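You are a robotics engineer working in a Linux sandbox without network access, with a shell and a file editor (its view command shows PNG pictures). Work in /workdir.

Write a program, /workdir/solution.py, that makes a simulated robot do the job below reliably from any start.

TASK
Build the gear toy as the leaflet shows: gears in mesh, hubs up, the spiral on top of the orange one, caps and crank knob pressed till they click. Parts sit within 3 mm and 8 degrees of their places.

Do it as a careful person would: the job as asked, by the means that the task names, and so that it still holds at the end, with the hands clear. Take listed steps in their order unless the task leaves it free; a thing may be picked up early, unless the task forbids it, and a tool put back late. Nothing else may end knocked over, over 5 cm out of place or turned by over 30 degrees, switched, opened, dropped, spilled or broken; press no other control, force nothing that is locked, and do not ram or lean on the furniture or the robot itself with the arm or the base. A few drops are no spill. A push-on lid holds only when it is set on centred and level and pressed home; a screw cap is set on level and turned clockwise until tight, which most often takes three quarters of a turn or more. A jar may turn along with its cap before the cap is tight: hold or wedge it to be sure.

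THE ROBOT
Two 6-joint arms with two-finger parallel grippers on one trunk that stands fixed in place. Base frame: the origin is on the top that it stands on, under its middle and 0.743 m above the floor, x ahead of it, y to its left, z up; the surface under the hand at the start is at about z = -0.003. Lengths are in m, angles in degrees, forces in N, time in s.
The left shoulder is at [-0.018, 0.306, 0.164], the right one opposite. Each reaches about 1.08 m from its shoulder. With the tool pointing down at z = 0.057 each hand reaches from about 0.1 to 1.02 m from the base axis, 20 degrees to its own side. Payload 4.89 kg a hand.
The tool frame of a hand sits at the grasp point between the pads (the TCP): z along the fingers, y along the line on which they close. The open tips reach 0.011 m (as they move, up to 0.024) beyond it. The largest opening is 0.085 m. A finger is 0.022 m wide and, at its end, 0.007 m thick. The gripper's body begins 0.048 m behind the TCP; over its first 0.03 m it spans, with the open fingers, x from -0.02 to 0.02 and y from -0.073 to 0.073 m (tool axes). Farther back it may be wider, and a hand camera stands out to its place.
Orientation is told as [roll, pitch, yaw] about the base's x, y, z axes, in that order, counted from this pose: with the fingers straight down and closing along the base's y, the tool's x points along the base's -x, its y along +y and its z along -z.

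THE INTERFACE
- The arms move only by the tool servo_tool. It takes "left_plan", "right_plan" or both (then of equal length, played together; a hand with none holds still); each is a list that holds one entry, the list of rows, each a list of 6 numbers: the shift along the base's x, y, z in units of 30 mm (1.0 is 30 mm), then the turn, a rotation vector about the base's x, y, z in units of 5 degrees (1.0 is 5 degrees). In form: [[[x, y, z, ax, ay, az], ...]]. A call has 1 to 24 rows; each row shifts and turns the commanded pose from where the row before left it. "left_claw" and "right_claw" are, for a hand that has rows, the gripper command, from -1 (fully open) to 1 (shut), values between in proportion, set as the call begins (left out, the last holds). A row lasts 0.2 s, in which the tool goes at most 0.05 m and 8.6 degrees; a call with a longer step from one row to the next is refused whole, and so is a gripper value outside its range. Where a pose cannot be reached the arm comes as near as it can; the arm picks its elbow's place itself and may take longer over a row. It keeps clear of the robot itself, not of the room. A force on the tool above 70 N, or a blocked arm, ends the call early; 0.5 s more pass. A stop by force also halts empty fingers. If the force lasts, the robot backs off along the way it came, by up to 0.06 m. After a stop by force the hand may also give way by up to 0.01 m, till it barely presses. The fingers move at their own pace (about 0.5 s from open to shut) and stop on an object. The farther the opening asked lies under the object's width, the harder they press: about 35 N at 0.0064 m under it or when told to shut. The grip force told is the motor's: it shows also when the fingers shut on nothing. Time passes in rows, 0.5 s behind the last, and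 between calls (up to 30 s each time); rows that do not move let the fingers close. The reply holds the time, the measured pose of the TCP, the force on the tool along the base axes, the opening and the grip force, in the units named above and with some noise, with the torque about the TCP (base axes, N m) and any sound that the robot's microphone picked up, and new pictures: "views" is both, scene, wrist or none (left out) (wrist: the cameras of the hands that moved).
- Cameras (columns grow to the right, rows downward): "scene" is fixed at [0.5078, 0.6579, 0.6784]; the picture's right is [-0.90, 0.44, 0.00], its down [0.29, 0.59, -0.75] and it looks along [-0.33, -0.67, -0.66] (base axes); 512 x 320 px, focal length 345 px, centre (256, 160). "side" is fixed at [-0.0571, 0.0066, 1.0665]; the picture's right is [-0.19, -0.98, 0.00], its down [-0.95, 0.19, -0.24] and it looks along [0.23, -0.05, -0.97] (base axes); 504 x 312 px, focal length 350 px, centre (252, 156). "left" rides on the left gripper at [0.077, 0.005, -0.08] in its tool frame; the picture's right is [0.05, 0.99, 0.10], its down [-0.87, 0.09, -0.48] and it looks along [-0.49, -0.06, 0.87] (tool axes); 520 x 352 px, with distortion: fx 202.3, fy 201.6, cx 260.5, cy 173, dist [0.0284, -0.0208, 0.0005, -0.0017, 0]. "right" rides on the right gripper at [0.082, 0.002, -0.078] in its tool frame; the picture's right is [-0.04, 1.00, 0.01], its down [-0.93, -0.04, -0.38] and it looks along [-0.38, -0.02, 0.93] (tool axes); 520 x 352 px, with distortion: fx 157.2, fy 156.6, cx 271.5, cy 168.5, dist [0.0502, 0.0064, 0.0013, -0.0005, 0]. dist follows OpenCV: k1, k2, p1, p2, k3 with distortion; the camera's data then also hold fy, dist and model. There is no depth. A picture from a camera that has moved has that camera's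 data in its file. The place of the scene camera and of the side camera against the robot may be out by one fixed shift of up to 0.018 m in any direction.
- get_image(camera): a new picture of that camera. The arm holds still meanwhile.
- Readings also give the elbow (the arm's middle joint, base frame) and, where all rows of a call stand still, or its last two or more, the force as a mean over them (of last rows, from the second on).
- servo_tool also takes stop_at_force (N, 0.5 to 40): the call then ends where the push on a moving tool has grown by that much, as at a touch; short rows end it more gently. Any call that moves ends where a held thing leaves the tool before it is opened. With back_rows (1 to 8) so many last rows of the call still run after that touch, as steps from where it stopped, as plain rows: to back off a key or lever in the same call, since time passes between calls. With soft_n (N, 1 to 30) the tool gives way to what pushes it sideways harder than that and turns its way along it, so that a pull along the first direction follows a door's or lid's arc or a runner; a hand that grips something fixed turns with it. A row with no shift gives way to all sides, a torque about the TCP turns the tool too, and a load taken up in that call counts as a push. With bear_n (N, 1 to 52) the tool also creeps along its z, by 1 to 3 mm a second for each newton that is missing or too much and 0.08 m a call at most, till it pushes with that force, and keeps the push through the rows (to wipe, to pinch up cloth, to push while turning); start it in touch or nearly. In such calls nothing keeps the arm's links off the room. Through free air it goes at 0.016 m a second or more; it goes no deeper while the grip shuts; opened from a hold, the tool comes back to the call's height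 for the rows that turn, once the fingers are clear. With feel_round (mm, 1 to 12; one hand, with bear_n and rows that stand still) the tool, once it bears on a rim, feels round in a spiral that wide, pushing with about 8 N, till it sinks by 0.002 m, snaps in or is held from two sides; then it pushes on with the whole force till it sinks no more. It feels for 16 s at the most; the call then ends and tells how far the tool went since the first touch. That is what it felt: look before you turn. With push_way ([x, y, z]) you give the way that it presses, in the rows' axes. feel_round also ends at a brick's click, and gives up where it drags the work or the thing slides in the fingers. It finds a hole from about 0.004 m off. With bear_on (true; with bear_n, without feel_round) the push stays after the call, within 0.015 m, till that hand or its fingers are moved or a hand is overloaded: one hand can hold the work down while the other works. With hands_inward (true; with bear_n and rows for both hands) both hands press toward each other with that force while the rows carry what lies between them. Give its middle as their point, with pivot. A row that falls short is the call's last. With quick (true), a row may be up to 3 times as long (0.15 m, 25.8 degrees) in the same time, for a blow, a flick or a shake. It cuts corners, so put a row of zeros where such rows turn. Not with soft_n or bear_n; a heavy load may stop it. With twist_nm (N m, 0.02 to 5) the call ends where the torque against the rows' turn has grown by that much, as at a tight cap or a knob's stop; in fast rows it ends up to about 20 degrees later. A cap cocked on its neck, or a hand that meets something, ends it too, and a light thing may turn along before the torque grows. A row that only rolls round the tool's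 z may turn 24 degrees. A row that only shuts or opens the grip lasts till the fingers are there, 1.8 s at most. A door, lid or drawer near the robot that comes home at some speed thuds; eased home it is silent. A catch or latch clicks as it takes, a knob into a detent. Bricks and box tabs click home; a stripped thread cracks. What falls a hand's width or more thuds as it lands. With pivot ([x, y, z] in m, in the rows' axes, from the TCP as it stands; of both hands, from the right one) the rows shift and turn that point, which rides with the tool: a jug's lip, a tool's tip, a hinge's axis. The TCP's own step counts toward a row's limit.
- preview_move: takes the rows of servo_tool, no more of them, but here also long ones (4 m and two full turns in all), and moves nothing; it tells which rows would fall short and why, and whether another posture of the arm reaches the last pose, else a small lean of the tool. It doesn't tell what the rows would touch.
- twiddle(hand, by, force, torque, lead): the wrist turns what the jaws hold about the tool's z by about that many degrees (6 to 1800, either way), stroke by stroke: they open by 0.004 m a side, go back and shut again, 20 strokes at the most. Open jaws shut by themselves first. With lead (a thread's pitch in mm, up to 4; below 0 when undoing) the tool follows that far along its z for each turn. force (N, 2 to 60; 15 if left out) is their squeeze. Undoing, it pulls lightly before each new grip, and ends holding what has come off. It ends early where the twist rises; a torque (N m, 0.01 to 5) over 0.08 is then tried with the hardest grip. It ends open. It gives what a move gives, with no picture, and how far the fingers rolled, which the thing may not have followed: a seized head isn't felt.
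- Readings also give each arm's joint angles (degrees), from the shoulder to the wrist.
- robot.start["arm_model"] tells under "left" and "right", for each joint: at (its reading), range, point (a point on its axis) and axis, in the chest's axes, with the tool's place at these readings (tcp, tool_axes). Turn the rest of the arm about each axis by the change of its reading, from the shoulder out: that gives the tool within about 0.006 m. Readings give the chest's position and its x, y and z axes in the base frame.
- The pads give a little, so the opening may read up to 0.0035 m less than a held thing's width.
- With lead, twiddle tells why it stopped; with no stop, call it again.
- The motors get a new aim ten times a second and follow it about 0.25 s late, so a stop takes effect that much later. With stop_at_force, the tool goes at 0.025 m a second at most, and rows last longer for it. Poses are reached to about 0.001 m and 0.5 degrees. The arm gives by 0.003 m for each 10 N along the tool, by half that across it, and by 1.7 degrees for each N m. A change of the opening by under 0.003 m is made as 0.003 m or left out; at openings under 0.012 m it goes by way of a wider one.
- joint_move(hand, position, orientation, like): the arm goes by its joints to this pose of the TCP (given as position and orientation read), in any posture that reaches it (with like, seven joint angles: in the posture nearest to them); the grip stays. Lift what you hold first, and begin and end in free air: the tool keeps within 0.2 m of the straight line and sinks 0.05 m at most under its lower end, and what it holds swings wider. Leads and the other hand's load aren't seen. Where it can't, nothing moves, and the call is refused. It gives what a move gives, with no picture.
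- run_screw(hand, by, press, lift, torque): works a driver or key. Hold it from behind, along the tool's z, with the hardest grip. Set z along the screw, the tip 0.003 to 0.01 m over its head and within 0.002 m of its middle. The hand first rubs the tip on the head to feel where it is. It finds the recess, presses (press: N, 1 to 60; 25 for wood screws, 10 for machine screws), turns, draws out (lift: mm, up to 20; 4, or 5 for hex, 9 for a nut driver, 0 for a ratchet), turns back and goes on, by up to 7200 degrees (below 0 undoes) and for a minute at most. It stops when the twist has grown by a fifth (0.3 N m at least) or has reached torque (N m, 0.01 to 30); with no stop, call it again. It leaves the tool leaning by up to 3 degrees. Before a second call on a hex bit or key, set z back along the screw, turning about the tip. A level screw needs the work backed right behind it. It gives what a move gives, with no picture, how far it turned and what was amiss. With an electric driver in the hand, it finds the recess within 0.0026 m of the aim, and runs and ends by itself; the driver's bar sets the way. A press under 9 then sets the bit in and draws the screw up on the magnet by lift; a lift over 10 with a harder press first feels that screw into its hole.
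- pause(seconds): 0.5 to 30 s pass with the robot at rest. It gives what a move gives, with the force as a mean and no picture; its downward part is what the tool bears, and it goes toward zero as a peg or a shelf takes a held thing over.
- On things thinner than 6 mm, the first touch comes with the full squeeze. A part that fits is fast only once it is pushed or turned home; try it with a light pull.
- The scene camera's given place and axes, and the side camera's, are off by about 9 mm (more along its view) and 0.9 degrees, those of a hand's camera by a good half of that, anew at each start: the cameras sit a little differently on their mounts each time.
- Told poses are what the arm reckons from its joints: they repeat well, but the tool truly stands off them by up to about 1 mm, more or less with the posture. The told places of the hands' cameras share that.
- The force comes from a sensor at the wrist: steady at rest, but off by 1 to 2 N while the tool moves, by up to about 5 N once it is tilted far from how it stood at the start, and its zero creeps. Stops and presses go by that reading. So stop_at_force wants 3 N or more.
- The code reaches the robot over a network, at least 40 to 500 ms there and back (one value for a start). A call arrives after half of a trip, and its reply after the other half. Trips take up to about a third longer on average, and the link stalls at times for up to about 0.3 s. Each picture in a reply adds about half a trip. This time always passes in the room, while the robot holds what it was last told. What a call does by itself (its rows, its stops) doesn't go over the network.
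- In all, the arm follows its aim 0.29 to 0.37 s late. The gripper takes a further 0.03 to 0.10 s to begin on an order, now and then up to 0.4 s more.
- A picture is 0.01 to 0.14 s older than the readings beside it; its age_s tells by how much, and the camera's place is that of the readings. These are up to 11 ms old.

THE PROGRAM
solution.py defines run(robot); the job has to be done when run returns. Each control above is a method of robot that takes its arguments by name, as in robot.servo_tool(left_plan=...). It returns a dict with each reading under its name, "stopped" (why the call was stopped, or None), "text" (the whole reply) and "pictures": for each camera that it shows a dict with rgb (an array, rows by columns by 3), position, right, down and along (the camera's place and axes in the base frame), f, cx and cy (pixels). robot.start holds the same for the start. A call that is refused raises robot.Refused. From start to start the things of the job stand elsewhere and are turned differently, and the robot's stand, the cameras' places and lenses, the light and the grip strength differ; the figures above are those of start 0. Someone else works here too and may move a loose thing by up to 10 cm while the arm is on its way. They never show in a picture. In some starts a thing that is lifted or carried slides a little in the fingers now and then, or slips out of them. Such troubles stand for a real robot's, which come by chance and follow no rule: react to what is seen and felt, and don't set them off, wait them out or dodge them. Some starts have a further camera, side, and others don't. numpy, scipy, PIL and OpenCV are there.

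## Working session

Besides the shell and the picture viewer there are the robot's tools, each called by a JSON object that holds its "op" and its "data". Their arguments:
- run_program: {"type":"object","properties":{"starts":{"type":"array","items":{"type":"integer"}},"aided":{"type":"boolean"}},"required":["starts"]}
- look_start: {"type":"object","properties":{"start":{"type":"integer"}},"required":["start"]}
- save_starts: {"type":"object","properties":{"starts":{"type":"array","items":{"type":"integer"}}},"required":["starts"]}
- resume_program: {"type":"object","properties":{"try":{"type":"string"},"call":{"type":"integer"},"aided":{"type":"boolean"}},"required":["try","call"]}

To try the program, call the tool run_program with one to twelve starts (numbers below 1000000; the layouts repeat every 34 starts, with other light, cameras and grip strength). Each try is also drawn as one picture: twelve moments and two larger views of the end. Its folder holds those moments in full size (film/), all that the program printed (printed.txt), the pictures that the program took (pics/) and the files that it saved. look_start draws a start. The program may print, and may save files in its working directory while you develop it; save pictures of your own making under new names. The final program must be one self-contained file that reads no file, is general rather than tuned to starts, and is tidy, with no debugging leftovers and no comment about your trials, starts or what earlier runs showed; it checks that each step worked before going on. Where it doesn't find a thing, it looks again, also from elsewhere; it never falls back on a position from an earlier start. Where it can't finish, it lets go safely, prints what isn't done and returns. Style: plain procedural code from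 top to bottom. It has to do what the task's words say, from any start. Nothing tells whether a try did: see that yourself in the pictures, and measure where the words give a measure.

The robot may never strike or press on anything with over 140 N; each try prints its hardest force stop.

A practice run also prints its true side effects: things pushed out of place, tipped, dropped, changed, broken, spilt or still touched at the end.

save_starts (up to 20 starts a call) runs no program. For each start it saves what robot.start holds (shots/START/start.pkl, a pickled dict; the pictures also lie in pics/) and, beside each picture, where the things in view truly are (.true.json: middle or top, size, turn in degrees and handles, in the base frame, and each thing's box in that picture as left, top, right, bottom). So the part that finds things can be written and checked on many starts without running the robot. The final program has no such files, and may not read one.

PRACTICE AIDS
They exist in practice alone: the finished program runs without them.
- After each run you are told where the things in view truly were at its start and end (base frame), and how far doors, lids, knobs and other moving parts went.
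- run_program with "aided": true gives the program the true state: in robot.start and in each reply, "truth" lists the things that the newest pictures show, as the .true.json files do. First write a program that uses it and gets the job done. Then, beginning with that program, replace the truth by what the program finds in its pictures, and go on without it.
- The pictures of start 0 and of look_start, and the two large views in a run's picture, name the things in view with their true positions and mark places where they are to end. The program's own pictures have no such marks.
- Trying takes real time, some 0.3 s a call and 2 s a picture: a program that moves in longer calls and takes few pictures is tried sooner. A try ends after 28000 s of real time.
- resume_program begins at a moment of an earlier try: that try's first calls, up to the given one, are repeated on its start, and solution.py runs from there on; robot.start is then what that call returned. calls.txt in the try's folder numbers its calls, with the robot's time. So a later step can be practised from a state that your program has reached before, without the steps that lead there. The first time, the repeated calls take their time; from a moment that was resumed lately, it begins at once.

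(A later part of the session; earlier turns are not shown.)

```bash
cd /workdir; ls; wc -l src/*.py dev/*.py; ls runs; cat runs/012_start24/printed.txt | cut -c1-330 | tail -n 220
```

```text
build.sh
dev
pics
runs
shots
solution.py
src
start0
   279 src/a_head.py
    93 src/b_room.py
   147 src/c_move.py
   404 src/d_see.py
    94 src/e_plan.py
   132 src/f_survey.py
   166 src/g_work.py
    23 dev/common.py
     8 dev/ed.py
    34 dev/fitcol.py
    40 dev/fitcol2.py
    44 dev/fitcol3.py
    31 dev/fitcol4.py
    87 dev/geo.py
    24 dev/head0.py
    25 dev/kin.py
    65 dev/logtail.py
    10 dev/lst.py
    10 dev/mont.py
    41 dev/off.py
    26 dev/probe_survey.py
     8 dev/showfit.py
    16 dev/summ.py
    29 dev/t1.py
    13 dev/t10.py
    12 dev/t2.py
    35 dev/t3.py
    30 dev/t4.py
    20 dev/t5.py
    16 dev/t6.py
    33 dev/t7.py
    16 dev/t8.py
    21 dev/t9.py
  2032 total
003_start8
004_start13
005_start13
006_start13
007_start24
008_start24
009_start0
009_start10
009_start13
009_start16
009_start17
009_start27
009_start3
009_start31
009_start5
009_start8
010_start19
011_start19
012_start19
012_start24
    fit#0 find_board v9 [-2.21  9.37 -0.77  0.    0.   -0.02] q0.97 [0.97]
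    fit#1 find_board v9 [ 0.01  0.04 -0.06  0.    0.   -0.02] q0.74 [0.97 0.07 0.05 0.26 0.12 0.06]
    fit#2 find_board v9 [-0.02  0.08 -0.03  0.    0.   -0.02] q0.95 [0.97 0.91 0.89 0.88 0.92 0.93]
    fit#3 calibrate v21 [ 0.19  0.46 -0.95  0.    0.    0.12] q0.88 [0.89 0.89 0.85 0.87 0.87 0.9 ]
  calibrate 100s (cpu 3.3) ([317.0, 31.9, 14.4, -87.9], np.float64(0.9987), [array([ 5.45,  7.11,  7.09, -0.21, -0.41,  0.56]), array([-0.13, -3.4 ,  0.96, -0.35,  0.15,  0.15])], [320.0, -581.6, 0.0, 2.1], [489.4, 33.2, -3.0, -87.0])
  find_parts 100s (cpu 9.4) [('red', (0.56, [377.5, -248.2])), ('yellow', (0.64, [410.5, 418.5])), ('blue', (0.59, [147.3, 301.9])), ('orange', (0.58, [153.0, 99.6])), ('green', (0.59, [334.5, -403.7])), ('disc', (0.47, [65.0, -276.2])), ('cap of red', (0.72, [419.6, -24.2])), ('cap of yellow', (0.7, [363.2, 309.5])), ('cap of b
  plan_transfer 100s (cpu 1.2) ('red', ('right', (10, 0), (-89, 0), 1.9, -5.0))
  find_near 121s (cpu 0.2) ('red', [377.2, -248.6, -5.8, 11.5])
  find_near 124s (cpu 0.1) ('red', [377.2, -248.7, -5.7, 11.6])
    . 128s r {'stop_at_force': 5.0} [ 376.  -248.9   30. ] F [0.1, 0.3, 0.1] w 0.0363 
    . 130s r  [ 377.1 -248.9   30.1] F [-0.2, -0.2, 0.5] w 0.0257 
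    fit#12 measure_in_hand v24 [ 0.75  0.36 -0.22 -0.06 -0.02 -0.05] q0.77 [0.84 0.33 0.71 0.95]
    fit#13 check_board v25 [ 0.79  0.77  0.    0.    0.   -0.05] q0.61 [0.51 0.   0.   0.99 0.93 0.93]
    fit#14 measure_in_hand v26 [ 0.1  -0.33  0.15 -0.12  0.04 -0.13] q0.81 [0.87 0.43 0.75 0.96]
    . 146s r {'stop_at_force': 5} [308.  120.3  49.8] F [0.4, -0.2, 0.8] w 0.0257 stopped in row 19 (right hand): touch
   SEAT red [-0.26 -0.52 -0.49  0.07  0.2   0.15] [0.2, -0.2, 0.3]
    fit#15 place v27 [-0.62 -0.33 -0.66  0.    0.    0.26] q0.84 [0.88 0.71 0.56 0.85]
  plan_transfer 150s (cpu 0.6) ('yellow', ('left', (40, 0), (-55, 0), 1.6, -5.0))
  find_near 160s (cpu 0.1) ('yellow', [410.4, 418.6, -5.3, 42.5])
  find_near 162s (cpu 0.1) ('yellow', [410.3, 418.6, -5.3, 6.4])
    . 164s l {'stop_at_force': 5.0} [410.2 419.1  30.1] F [-0.1, -0.2, 0.7] w 0.0363 
    . 166s l  [410.2 419.1  30.2] F [0.6, -0.5, 1.1] w 0.0257 
    fit#22 measure_in_hand v30 [-0.31 -0.02 -0.44 -0.28  0.38 -0.15] q0.76 [0.82 0.54 0.9 ]
    fit#23 check_board v31 [-0.74 -0.87  0.    0.    0.    0.1 ] q0.97 [0.98 0.   0.96 0.   0.  ]
    fit#24 measure_in_hand v32 [ 0.01 -0.42  0.01 -0.39 -0.22  0.06] q0.73 [0.75 0.63 0.83]
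    . 180s l {'stop_at_force': 5} [347.8  55.1  77.4] F [0.6, 0.6, 0.4] w 0.0257 stopped in row 6 (left hand): touch
    . 184s l {'stop_at_force': 8} [347.7  54.9  50. ] F [-1.5, 1.5, 7.6] w 0.0257 
   SEAT yellow [-0.06 -0.27 -0.41  0.04  0.17 -0.05] [-1.3, 1.6, 7.5]
    fit#25 place v33 [ 0.04  0.41  1.09  0.    0.   -0.06] q0.84 [0.92 0.67 0.63]
  plan_transfer 189s (cpu 0.6) ('blue', ('left', (-60, 30), (-34, 30), 3.5, -5.0))
  find_near 193s (cpu 0.2) ('blue', [147.2, 302.7, -5.4, 18.5])
SETBACK the blue is not where it was
  find_parts 235s (cpu 5.8) [('blue', (0.63, [147.4, 302.0])), ('orange', (0.57, [152.8, 99.9])), ('green', (0.58, [334.5, -403.7])), ('disc', (0.48, [65.2, -276.0])), ('cap of red', (0.72, [363.6, 310.0])), ('cap of yellow', (0.71, [419.6, -24.8])), ('cap of blue', (0.68, [473.0, -193.5])), ('cap of orange', (0.67, [212.1, -198
  plan_transfer 235s (cpu 0.4) ('blue', ('left', (-60, 30), (-33, 30), 3.5, -5.0))
  find_near 248s (cpu 0.1) ('blue', [147.6, 302.9, -5.4, 18.5])
  find_near 250s (cpu 0.2) ('blue', [147.5, 302.8, -5.6, 18.5])
    . 253s l {'stop_at_force': 5.0} [150.6 296.6  32.9] F [0.7, -0.5, 1.2] w 0.0363 
    . 254s l  [150.6 296.6  32.9] F [0.9, -0.5, 0.9] w 0.0257 
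    fit#35 measure_in_hand v48 [-0.14 -0.19 -0.49  1.03  0.77 -0.09] q0.88 [0.94 0.73 0.74]
    fit#36 check_board v49 [-0.08  0.05  0.    0.    0.   -0.02] q0.97 [0.97 0.   0.84 0.  ]
    fit#37 measure_in_hand v50 [ 0.41  0.14 -0.1  -0.52 -1.12 -0.07] q0.88 [0.9  0.74 0.92]
    . 270s l {'stop_at_force': 5} [305.1   8.1  52.9] F [0.7, -0.4, 2.0] w 0.0257 stopped in row 19 (left hand): touch
   SEAT blue [ 0.17 -0.02 -0.65  0.1   0.11  0.02] [0.6, 0.0, 1.8]
    fit#38 place v51 [-0.03  0.28 -0.59  0.    0.    0.05] q0.87 [0.94 0.81 0.51]
  plan_transfer 275s (cpu 0.5) ('orange', ('left', (-40, 0), (-45, 0), 1.8, -5.0))
  find_near 279s (cpu 0.1) ('orange', [152.4, 100.5, -5.3, 19.5])
  find_near 281s (cpu 0.1) ('orange', [152.6, 100.9, -5.3, 19.2])
    . 284s l {'stop_at_force': 5.0} [152.2 101.4  30.4] F [-0.4, -1.1, 1.4] w 0.0391 
    . 286s l  [152.2 101.4  30.5] F [0.1, -1.0, 1.2] w 0.0288 
    fit#45 measure_in_hand v54 [ 0.23 -0.07 -0.1  -0.48 -0.71  0.  ] q0.73 [0.75 0.62 0.88]
    fit#46 check_board v55 [-0.08  0.16  0.    0.    0.    0.03] q0.98 [0.99 0.91 0.94]
    fit#47 measure_in_hand v56 [-0.38  0.32 -0.19  2.07  2.15 -0.16] q0.76 [0.71 0.75 0.85]
    . 301s l {'stop_at_force': 5} [338.1 -31.4  50.8] F [0.4, -1.2, 0.7] w 0.0288 stopped in row 22 (left hand): touch
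   SEAT orange [-0.11 -0.04  0.5   0.19 -0.15  0.04] [0.8, -0.8, 0.4]
    fit#48 place v57 [-0.34  0.11 -0.07  0.    0.    0.41] q0.82 [0.88 0.76 0.78]
  plan_transfer 306s (cpu 0.9) ('green', ('right', (-30, 0), (35, 0), 1.7, -5.0))
  find_near 315s (cpu 0.1) ('green', [334.2, -403.6, -5.3, 19.4])
  find_near 317s (cpu 0.1) ('green', [334.0, -403.2, -5.3, 19.4])
    . 320s r {'stop_at_force': 5.0} [ 333.8 -403.4   30.2] F [0.1, 0.1, 0.8] w 0.0363 
    . 322s r  [ 333.8 -403.4   30.3] F [0.4, 0.3, 1.2] w 0.0251 
    fit#55 measure_in_hand v60 [ 0.15  0.25 -0.4  -0.11  0.05 -0.36] q0.69 [0.71 0.55 0.83]
    fit#56 check_board v61 [-0.97 -0.5   0.    0.    0.   -0.1 ] q0.94 [0.94 0.  ]
    fit#57 measure_in_hand v62 [ 0.43  0.37  1.05  0.11 -0.13 -2.73] q0.76 [0.83 0.51 0.76]
    . 337s r {'stop_at_force': 5} [304.8 -69.9  48.7] F [0.4, 0.2, 1.0] w 0.0248 stopped in row 19 (right hand): touch
   SEAT green [ 0.6   0.4  -0.69  0.13 -0.01 -0.03] [0.2, 0.0, 0.6]
    fit#58 place v63 [ 0.1  -0.02  0.4   0.    0.   -0.06] q0.77 [0.82 0.68 0.51]
  plan_transfer 342s (cpu 0.5) ('disc', ('right', (70, 40), (32, 40), 4.1, -5.0))
  find_near 346s (cpu 0.0) ('disc', [64.5, -275.4, -5.3, 0.0])
  find_near 348s (cpu 0.0) ('disc', [64.8, -275.7, -5.4, 0.0])
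    . 351s r {'stop_at_force': 5.0} [  67.9 -268.2   19.5] F [0.1, 0.2, 0.7] w 0.0608 
    . 353s r  [  68.  -268.1   19.6] F [0.1, 0.4, 0.7] w 0.048 
    fit#61 measure_in_hand v66 [-0.29  0.2  -0.45 -0.8  -0.37 -0.58] q0.76 [0.76]
    fit#62 check_board v67 [0.67 0.08 0.   0.   0.   0.07] q0.96 [0.96]
    fit#63 measure_in_hand v68 [-0.49 -0.33  0.52  0.45 -0.53  0.12] q0.53 [0.53]
    . 366s r {'stop_at_force': 5} [346.  -28.7  60.3] F [0.1, 0.7, 0.6] w 0.048 stopped in row 13 (right hand): touch
   SEAT disc [-0.28  0.58 -0.13 -0.08 -0.02  0.17] [0.1, 0.8, 0.0]
    fit#64 place v69 [-0.26  0.34  0.82  0.    0.    0.57] q0.64 [0.64]
  plan_transfer 371s (cpu 5.9) ('cap of red', ('left', (0, 0), (42, 0), 2.6, -5.0))
  find_near 385s (cpu 0.0) ('cap of red', [363.9, 309.7, -5.4, 0.0])
  find_near 387s (cpu 0.0) ('cap of red', [363.9, 309.9, -5.4, 0.0])
    . 389s l {'stop_at_force': 5.0} [364.4 309.9  19.6] F [1.2, -1.0, 1.0] w 0.0316 
    . 391s l  [364.4 309.9  19.7] F [0.8, -0.9, 1.2] w 0.0205 
    fit#67 measure_in_hand v72 [ 0.25  0.23 -0.24 -0.02 -0.02  0.02] q0.83 [0.83]
    fit#68 check_board v73 [ 0.32  0.58  0.    0.    0.   -0.04] q0.99 [0.99]
    fit#69 measure_in_hand v74 [ 0.21  0.15  0.04 -0.07  0.08  0.  ] q0.04 [0.04]
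    . 404s l {'stop_at_force': 5} [308.  119.2  66.1] F [0.2, -0.1, 0.2] w 0.0205 stopped in row 6 (left hand): touch
    . 405s l {'stop_at_force': 8} [308.3 119.2  61.6] F [0.2, -0.4, 2.3] w 0.0205 stopped in row 5 (left hand): touch
   SEAT cap of red [ 0.07  0.07  1.19  0.06 -0.1  -0.14] [0.0, -1.1, 1.4]
    . 407s l  [308.3 119.2  61.6] F [0.9, -0.5, 1.2] w 0.0267 heard: snap
    fit#70 place v75 [0. 0. 0. 0. 0. 0.] q0.00 [0.]
    . 411s l  [308.3 119.3 108.8] F [0.5, -0.5, 0.4] w 0.0 
    . 415s l {'stop_at_force': 4} [307.4 118.3  75.9] F [0.1, -1.1, 1.1] w 0.0 stopped in row 13 (left hand): touch
   PRESS cap of red [-0.44 -0.8   1.88  0.08  0.06 -0.1 ] [0.1, -1.1, 1.1]
   PRESS cap of red [-0.34 -0.9   1.78  0.08  0.06 -0.1 ] [-1.1, -0.4, 6.4]
   PRESS cap of red [-0.24 -0.9   1.68  0.08  0.06 -0.1 ] [-2.6, 0.4, 11.8]
   PRESS cap of red [-0.24 -0.9   1.58  0.08  0.06 -0.1 ] [-4.3, 1.8, 17.5]
   PRESS cap of red [-0.14 -1.    1.58  0.14 -0.01 -0.1 ] [-5.5, 2.7, 23.4]
   PRESS cap of red [-0.14 -1.    1.48  0.14 -0.01 -0.1 ] [-7.1, 3.3, 28.8]
   PRESS cap of red [-0.14 -1.    1.38  0.14 -0.01 -0.1 ] [-8.2, 4.1, 34.1]
   PRESS cap of red [-0.04 -1.    1.38  0.14 -0.01 -0.1 ] [-8.7, 5.0, 37.6]
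  plan_transfer 426s (cpu 1.8) ('cap of yellow', ('left', (0, 0), (-38, 0), 3.0, -5.0))
  find_near 431s (cpu 0.0) ('cap of yellow', [419.8, -24.3, -5.4, 0.0])
  find_near 434s (cpu 0.0) ('cap of yellow', [419.5, -24.1, -5.4, 0.0])
    . 437s l {'stop_at_force': 5.0} [419.8 -24.5  20.2] F [0.6, -0.3, 0.8] w 0.0319 
    . 438s l  [419.8 -24.5  20.2] F [0.5, -0.9, 0.9] w 0.0205 
    fit#73 measure_in_hand v79 [ 0.09 -0.05 -0.09  0.   -0.01  0.03] q0.71 [0.71]
    fit#74 check_board v80 [ 0.4  -0.36  0.    0.    0.    0.05] q0.99 [0.99]
    fit#75 measure_in_hand v81 [0. 0. 0. 0. 0. 0.] q0.00 [0.]
    . 450s l {'stop_at_force': 5} [348.1  54.8  63. ] F [-0.1, -1.5, 1.8] w 0.0205 stopped in row 9 (left hand): touch
    . 451s l {'stop_at_force': 8} [348.   55.1  61.8] F [1.0, -1.2, -2.1] w 0.0205 heard: snap / stopped in row 3 (left hand): touch
   SEAT cap of yellow [-0.14  0.02  1.06 -0.16  0.11  0.01] [0.8, -1.0, -3.1]
    fit#76 place v82 [ 0.12 -0.23  5.2   0.    0.    0.05] q0.03 [0.03]
    . 457s l  [348.1  55.1 108.8] F [0.7, -0.7, 0.5] w 0.0 
    . 462s l {'stop_at_force': 4} [348.   55.4  74.7] F [0.2, -1.1, 2.2] w 0.0 stopped in row 14 (left hand): touch
   PRESS cap of yellow [ 0.01  0.15  0.68 -0.21 -0.09 -0.2 ] [0.2, -1.1, 2.2]
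   PRESS cap of yellow [ 0.01  0.15  0.58 -0.21 -0.09 -0.2 ] [-0.9, -0.3, 6.4]
   PRESS cap of yellow [ 0.11  0.05  0.48 -0.21 -0.09 -0.2 ] [-4.1, 1.8, 16.1]
   PRESS cap of yellow [ 0.11  0.05  0.48 -0.21 -0.09 -0.2 ] [-3.3, 1.5, 17.2]
   PRESS cap of yellow [ 0.21  0.05  0.38 -0.14 -0.01 -0.2 ] [-4.4, 2.7, 22.7]
   PRESS cap of yellow [ 0.21 -0.05  0.28 -0.14 -0.01 -0.2 ] [-5.8, 3.5, 28.0]
   PRESS cap of yellow [ 0.21 -0.05  0.28 -0.06 -0.08 -0.2 ] [-6.9, 4.8, 33.6]
   PRESS cap of yellow [ 0.31 -0.05  0.18 -0.06 -0.08 -0.2 ] [-7.8, 4.8, 36.2]
  plan_transfer 473s (cpu 1.8) ('cap of blue', ('right', (10, 0), (42, 0), 2.9, -5.0))
  find_near 482s (cpu 0.0) ('cap of blue', [472.7, -193.7, -5.4, 0.0])
  find_near 485s (cpu 0.0) ('cap of blue', [473.1, -193.7, -5.5, 0.0])
    . 487s r {'stop_at_force': 5.0} [ 472.8 -194.    20.5] F [0.3, 0.2, 0.7] w 0.0316 
    . 489s r  [ 472.9 -194.1   20.6] F [0.3, 0.1, 0.8] w 0.0208 
    fit#79 measure_in_hand v86 [-0.14  0.68 -0.17 -0.09  0.08 -0.02] q0.47 [0.47]
    fit#80 check_board v87 [-0.67  0.34  0.    0.    0.   -0.05] q0.93 [0.93]
    fit#81 measure_in_hand v88 [ 0.07 -0.07 -0.01  0.07 -0.06  0.05] q0.27 [0.27]
    . 502s r {'stop_at_force': 5} [299.7  11.4  63.4] F [0.8, 0.3, 1.7] w 0.0208 stopped in row 9 (right hand): touch
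    . 503s r {'stop_at_force': 8} [299.6  11.4  62.4] F [0.8, 1.0, -2.2] w 0.0208 heard: snap / stopped in row 3 (right hand): touch
   SEAT cap of blue [ 0.22  0.03  1.16  0.09 -0.06  0.01] [0.2, 0.4, -2.5]
    fit#82 place v89 [ 0.54 -0.12  0.36  0.    0.    0.41] q0.91 [0.91]
    . 509s r  [299.7  11.9 108.7] F [0.2, 0.0, 0.9] w 0.0 
    . 514s r {'stop_at_force': 4} [298.8  12.7  74.9] F [0.1, -0.4, 1.4] w 0.0 stopped in row 14 (right hand): touch
   PRESS cap of blue [-0.29  0.6   0.88 -0.05  0.22  0.2 ] [0.1, -0.4, 1.4]
   PRESS cap of blue [-0.29  0.6   0.78 -0.05  0.22  0.2 ] [-0.4, -0.7, 5.5]
   PRESS cap of blue [-0.19  0.8   0.68  0.01  0.14  0.2 ] [-1.7, -2.2, 11.2]
   PRESS cap of blue [-0.09  0.8   0.68 -0.05  0.22  0.2 ] [-2.8, -3.3, 16.6]
   PRESS cap of blue [-0.09  0.8   0.58 -0.13  0.15  0.2 ] [-4.0, -4.6, 21.8]
   PRESS cap of blue [-0.09  0.9   0.48 -0.13  0.15  0.2 ] [-5.0, -5.6, 27.1]
   PRESS cap of blue [-0.09  0.9   0.48  0.08  0.06 -0.2 ] [-5.8, -6.8, 32.4]
   PRESS cap of blue [-0.09  0.8   0.38  0.22  0.05 -0.2 ] [-6.1, -4.4, 34.2]
  plan_transfer 524s (cpu 18.8) ('cap of orange', ('right', (30, 0), (42, 0), 3.7, -5.0))
  find_near 546s (cpu 0.0) ('cap of orange', [211.8, -197.6, -5.4, 0.0])
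  find_near 549s (cpu 0.0) ('cap of orange', [212.0, -197.7, -5.4, 0.0])
    . 552s r {'stop_at_force': 5.0} [ 212.4 -197.9   20.6] F [0.1, 0.1, 0.7] w 0.0319 
    . 554s r  [ 212.5 -197.8   20.7] F [0.6, 0.3, 0.4] w 0.0205 
    fit#85 measure_in_hand v93 [ 0.03  0.31 -0.42 -0.42  0.66  0.04] q0.88 [0.88]
    fit#86 check_board v94 [ 0.49 -0.81  0.    0.    0.   -0.04] q0.97 [0.97]
    fit#87 measure_in_hand v95 [-0.24  0.14 -0.02  0.1  -0.17  0.04] q0.33 [0.33]
    . 565s r {'stop_at_force': 5} [339.9 -33.4  76.8] F [0.3, 0.7, 0.3] w 0.0205 stopped in row 7 (right hand): touch
    . 567s r {'stop_at_force': 8} [340.  -33.4  72. ] F [0.1, 0.4, 1.8] w 0.0205 stopped in row 5 (right hand): touch
   SEAT cap of orange [ 0.21  0.27  1.55  0.11 -0.19  0.22] [0.1, 0.4, 1.6]
    fit#88 place v96 [-0.02  0.01 -0.57  0.    0.   -0.05] q0.04 [0.04]
    . 572s r  [340.3 -33.2 118.3] F [0.3, 0.3, 0.3] w 0.0 
    . 577s r {'stop_at_force': 4} [339.7 -32.4  85.2] F [0.6, 0.1, 1.5] w 0.0 stopped in row 14 (right hand): touch
   PRESS cap of orange [ 0.04  0.9   2.19 -0.13  0.15  0.2 ] [0.6, 0.1, 1.5]
   PRESS cap of orange [-0.16  0.5   1.99 -0.02 -0.28  0.2 ] [-0.4, 0.2, 5.4]
   PRESS cap of orange [ 0.04  0.7   1.69 -0.02 -0.28  0.2 ] [-1.1, -0.5, 10.5]
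    . 580s r  [339.4 -32.5  83.8] F [-2.4, -1.6, 14.0] w 0.0 heard: snap
   PRESS cap of orange [-0.26  0.8   0.79 -0.02 -0.28  0.2 ] [-2.4, -1.6, 14.0]
   PRESS cap of orange [-0.26  0.8   0.69 -0.02 -0.28  0.2 ] [-3.4, -2.6, 19.3]
   PRESS cap of orange [-0.16  0.9   0.69 -0.1  -0.35  0.2 ] [-4.5, -3.7, 24.5]
   PRESS cap of orange [-0.16  0.9   0.59 -0.02 -0.28  0.2 ] [-5.8, -4.3, 29.8]
   PRESS cap of orange [-0.16  0.8   0.59  0.12 -0.29  0.2 ] [-6.1, -2.3, 32.0]
  plan_transfer 588s (cpu 6.8) ('cap of green', ('right', (30, 0), (2, 0), 2.7, -5.0))
  find_near 598s (cpu 0.0) ('cap of green', [201.5, -42.6, -5.4, 0.0])
  find_near 600s (cpu 0.0) ('cap of green', [201.3, -42.7, -5.4, 0.0])
    . 602s r {'stop_at_force': 5.0} [201.3 -42.3  19.8] F [0.1, -0.2, 0.4] w 0.0319 
    . 604s r  [201.3 -42.3  19.8] F [0.0, -0.2, 0.6] w 0.0208 
    fit#91 measure_in_hand v100 [-0.3   0.18 -0.16 -0.12  0.13  0.05] q0.71 [0.71]
    fit#92 check_board v101 [-2.39  0.35  0.    0.    0.   -0.02] q0.72 [0.72]
    fit#93 measure_in_hand v102 [ 0.14  0.14  0.03 -0.01  0.09 -0.04] q0.23 [0.23]
    . 614s r {'stop_at_force': 5} [304.2 -69.8  68.2] F [2.5, -0.3, 1.2] w 0.0208 stopped in row 6 (right hand): touch
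    . 615s r {'stop_at_force': 8} [304.2 -69.6  68.2] F [2.8, -0.3, 1.5] w 0.0208 stopped in row 4 (right hand): touch
    . 617s r {'stop_at_force': 12} [304.1 -69.6  67.9] F [0.2, -0.2, -0.2] w 0.0208 stopped in row 5 (right hand): touch
   SEAT cap of green [ 0.08  0.38  7.51  0.26 -0.02 -0.26] [2.6, -0.7, 1.1]
    . 621s r {'bear_n': 10, 'feel_round': 4, 'push_way': [0, 0, -1]} [304.4 -69.6  61.5] F [0.9, 0.4, 1.0] w 0.0208 the right tool went since the first touch: [0.0007, -0.0001, -0.0065] / heard: snap / stopped in row 4 (right hand): it sank and bears again, or is held from two sides; the commanded pose is now the measured one
   FELT cap of green [ 0.98  0.28  1.11  0.25  0.48 -0.26] [0.9, 0.4, 1.0]
    fit#94 place v103 [ 0.43 -0.16  2.7   0.    0.    0.32] q0.75 [0.75]
    . 626s r  [303.3 -69.7 108.5] F [0.0, -0.3, 0.4] w 0.0 
    . 630s r {'stop_at_force': 4} [303.4 -69.   74.8] F [0.2, -0.5, 0.8] w 0.0 stopped in row 14 (right hand): touch
   PRESS cap of green [ 0.24  0.52  0.78 -0.2  -0.3  -0.  ] [0.2, -0.5, 0.8]
   PRESS cap of green [ 0.24  0.52  0.68 -0.2  -0.3  -0.  ] [-1.0, -1.3, 6.2]
   PRESS cap of green [ 0.34  0.62  0.58 -0.2  -0.3  -0.  ] [-1.8, -2.4, 11.5]
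   PRESS cap of green [ 0.34  0.62  0.58 -0.2  -0.3  -0.  ] [-3.5, -3.5, 17.2]
   PRESS cap of green [ 0.34  0.62  0.48 -0.2  -0.3  -0.  ] [-4.8, -4.5, 22.7]
   PRESS cap of green [ 0.44  0.72  0.38 -0.2  -0.3  -0.  ] [-5.9, -5.2, 28.4]
   PRESS cap of green [ 0.44  0.72  0.38 -0.2  -0.3  -0.  ] [-6.6, -5.9, 31.1]
   PRESS cap of green [ 0.44  0.72  0.28 -0.2  -0.3  -0.  ] [-7.5, -6.7, 36.5]
  plan_transfer 641s (cpu 2.2) ('knob', ('right', (32, 35), (42, -55), 6.6, -5.0))
  find_near 647s (cpu 0.1) ('knob', [386.3, -170.8, 2.9, 31.9])
  find_near 650s (cpu 0.1) ('knob', [386.6, -170.8, 3.0, 31.3])
    . 654s r {'stop_at_force': 5.0} [ 410.2 -156.5   22.4] F [0.4, 0.5, -0.4] w 0.0279 
    . 655s r  [ 410.3 -156.5   22.6] F [0.4, 0.2, -0.3] w 0.0167 
    fit#99 measure_in_hand v107 [-0.43  0.27 -0.1   0.26 -0.06  0.3 ] q0.70 [0.68 0.72]
    fit#100 check_board v108 [0.31 0.33 0.   0.   0.   0.03] q0.10 [0.16]
    fit#101 measure_in_hand v109 [ 0.3   0.35  0.56 -0.58  0.33  0.13] q0.66 [0.94 0.33]
    . 668s r {'stop_at_force': 5} [295.6  73.2  57.9] F [-0.1, 0.2, 0.5] w 0.0167 stopped in row 7 (right hand): touch
    . 670s r {'stop_at_force': 8} [295.6  73.3  57.3] F [-0.1, 0.5, 0.1] w 0.0167 stopped in row 5 (right hand): touch
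    . 671s r {'stop_at_force': 12} [295.5  73.4  56.9] F [0.0, 0.6, 1.2] w 0.0167 stopped in row 4 (right hand): touch
   SEAT knob [-0.35 -0.05  4.5   0.42 -0.01 -0.3 ] [0.0, 0.2, 1.0]
    fit#102 place v110 [-0.12  0.03  0.3   0.    0.    0.26] q0.35 [0.35 0.33]
    . 679s r  [310.3  87.5 117.2] F [0.5, 0.0, -0.3] w 0.0 
    . 682s r {'stop_at_force': 4} [310.4  87.3  87.1] F [0.0, -0.4, 0.4] w 0.0 stopped in row 9 (right hand): touch
   PRESS knob [ 0.31  0.32  5.19 -0.05  0.09 -0.1 ] [0.0, -0.4, 0.4]
   PRESS knob [ 0.41  0.42  5.19 -0.05  0.09 -0.1 ] [-0.6, -0.9, 5.1]
   PRESS knob [ 0.61  0.82  5.19  0.    0.   -0.1 ] [-1.0, -1.2, 9.8]
   PRESS knob [ 0.11  0.72  4.99  0.    0.   -0.1 ] [-0.6, -1.0, 14.3]
   PRESS knob [ 1.01  1.22  4.89  0.09  0.05 -0.1 ] [-1.1, -1.3, 19.0]
   PRESS knob [ 0.81  1.62  4.69  0.14 -0.04 -0.1 ] [-1.0, -1.2, 23.4]
   PRESS knob [ 0.81  1.52  3.39  0.09  0.05 -0.1 ] [-2.4, -1.5, 24.9]
   PRESS knob [ 0.71  1.82  3.29  0.14 -0.04 -0.1 ] [-1.3, -0.5, 28.3]



END 697s cpu 77 views 112
```

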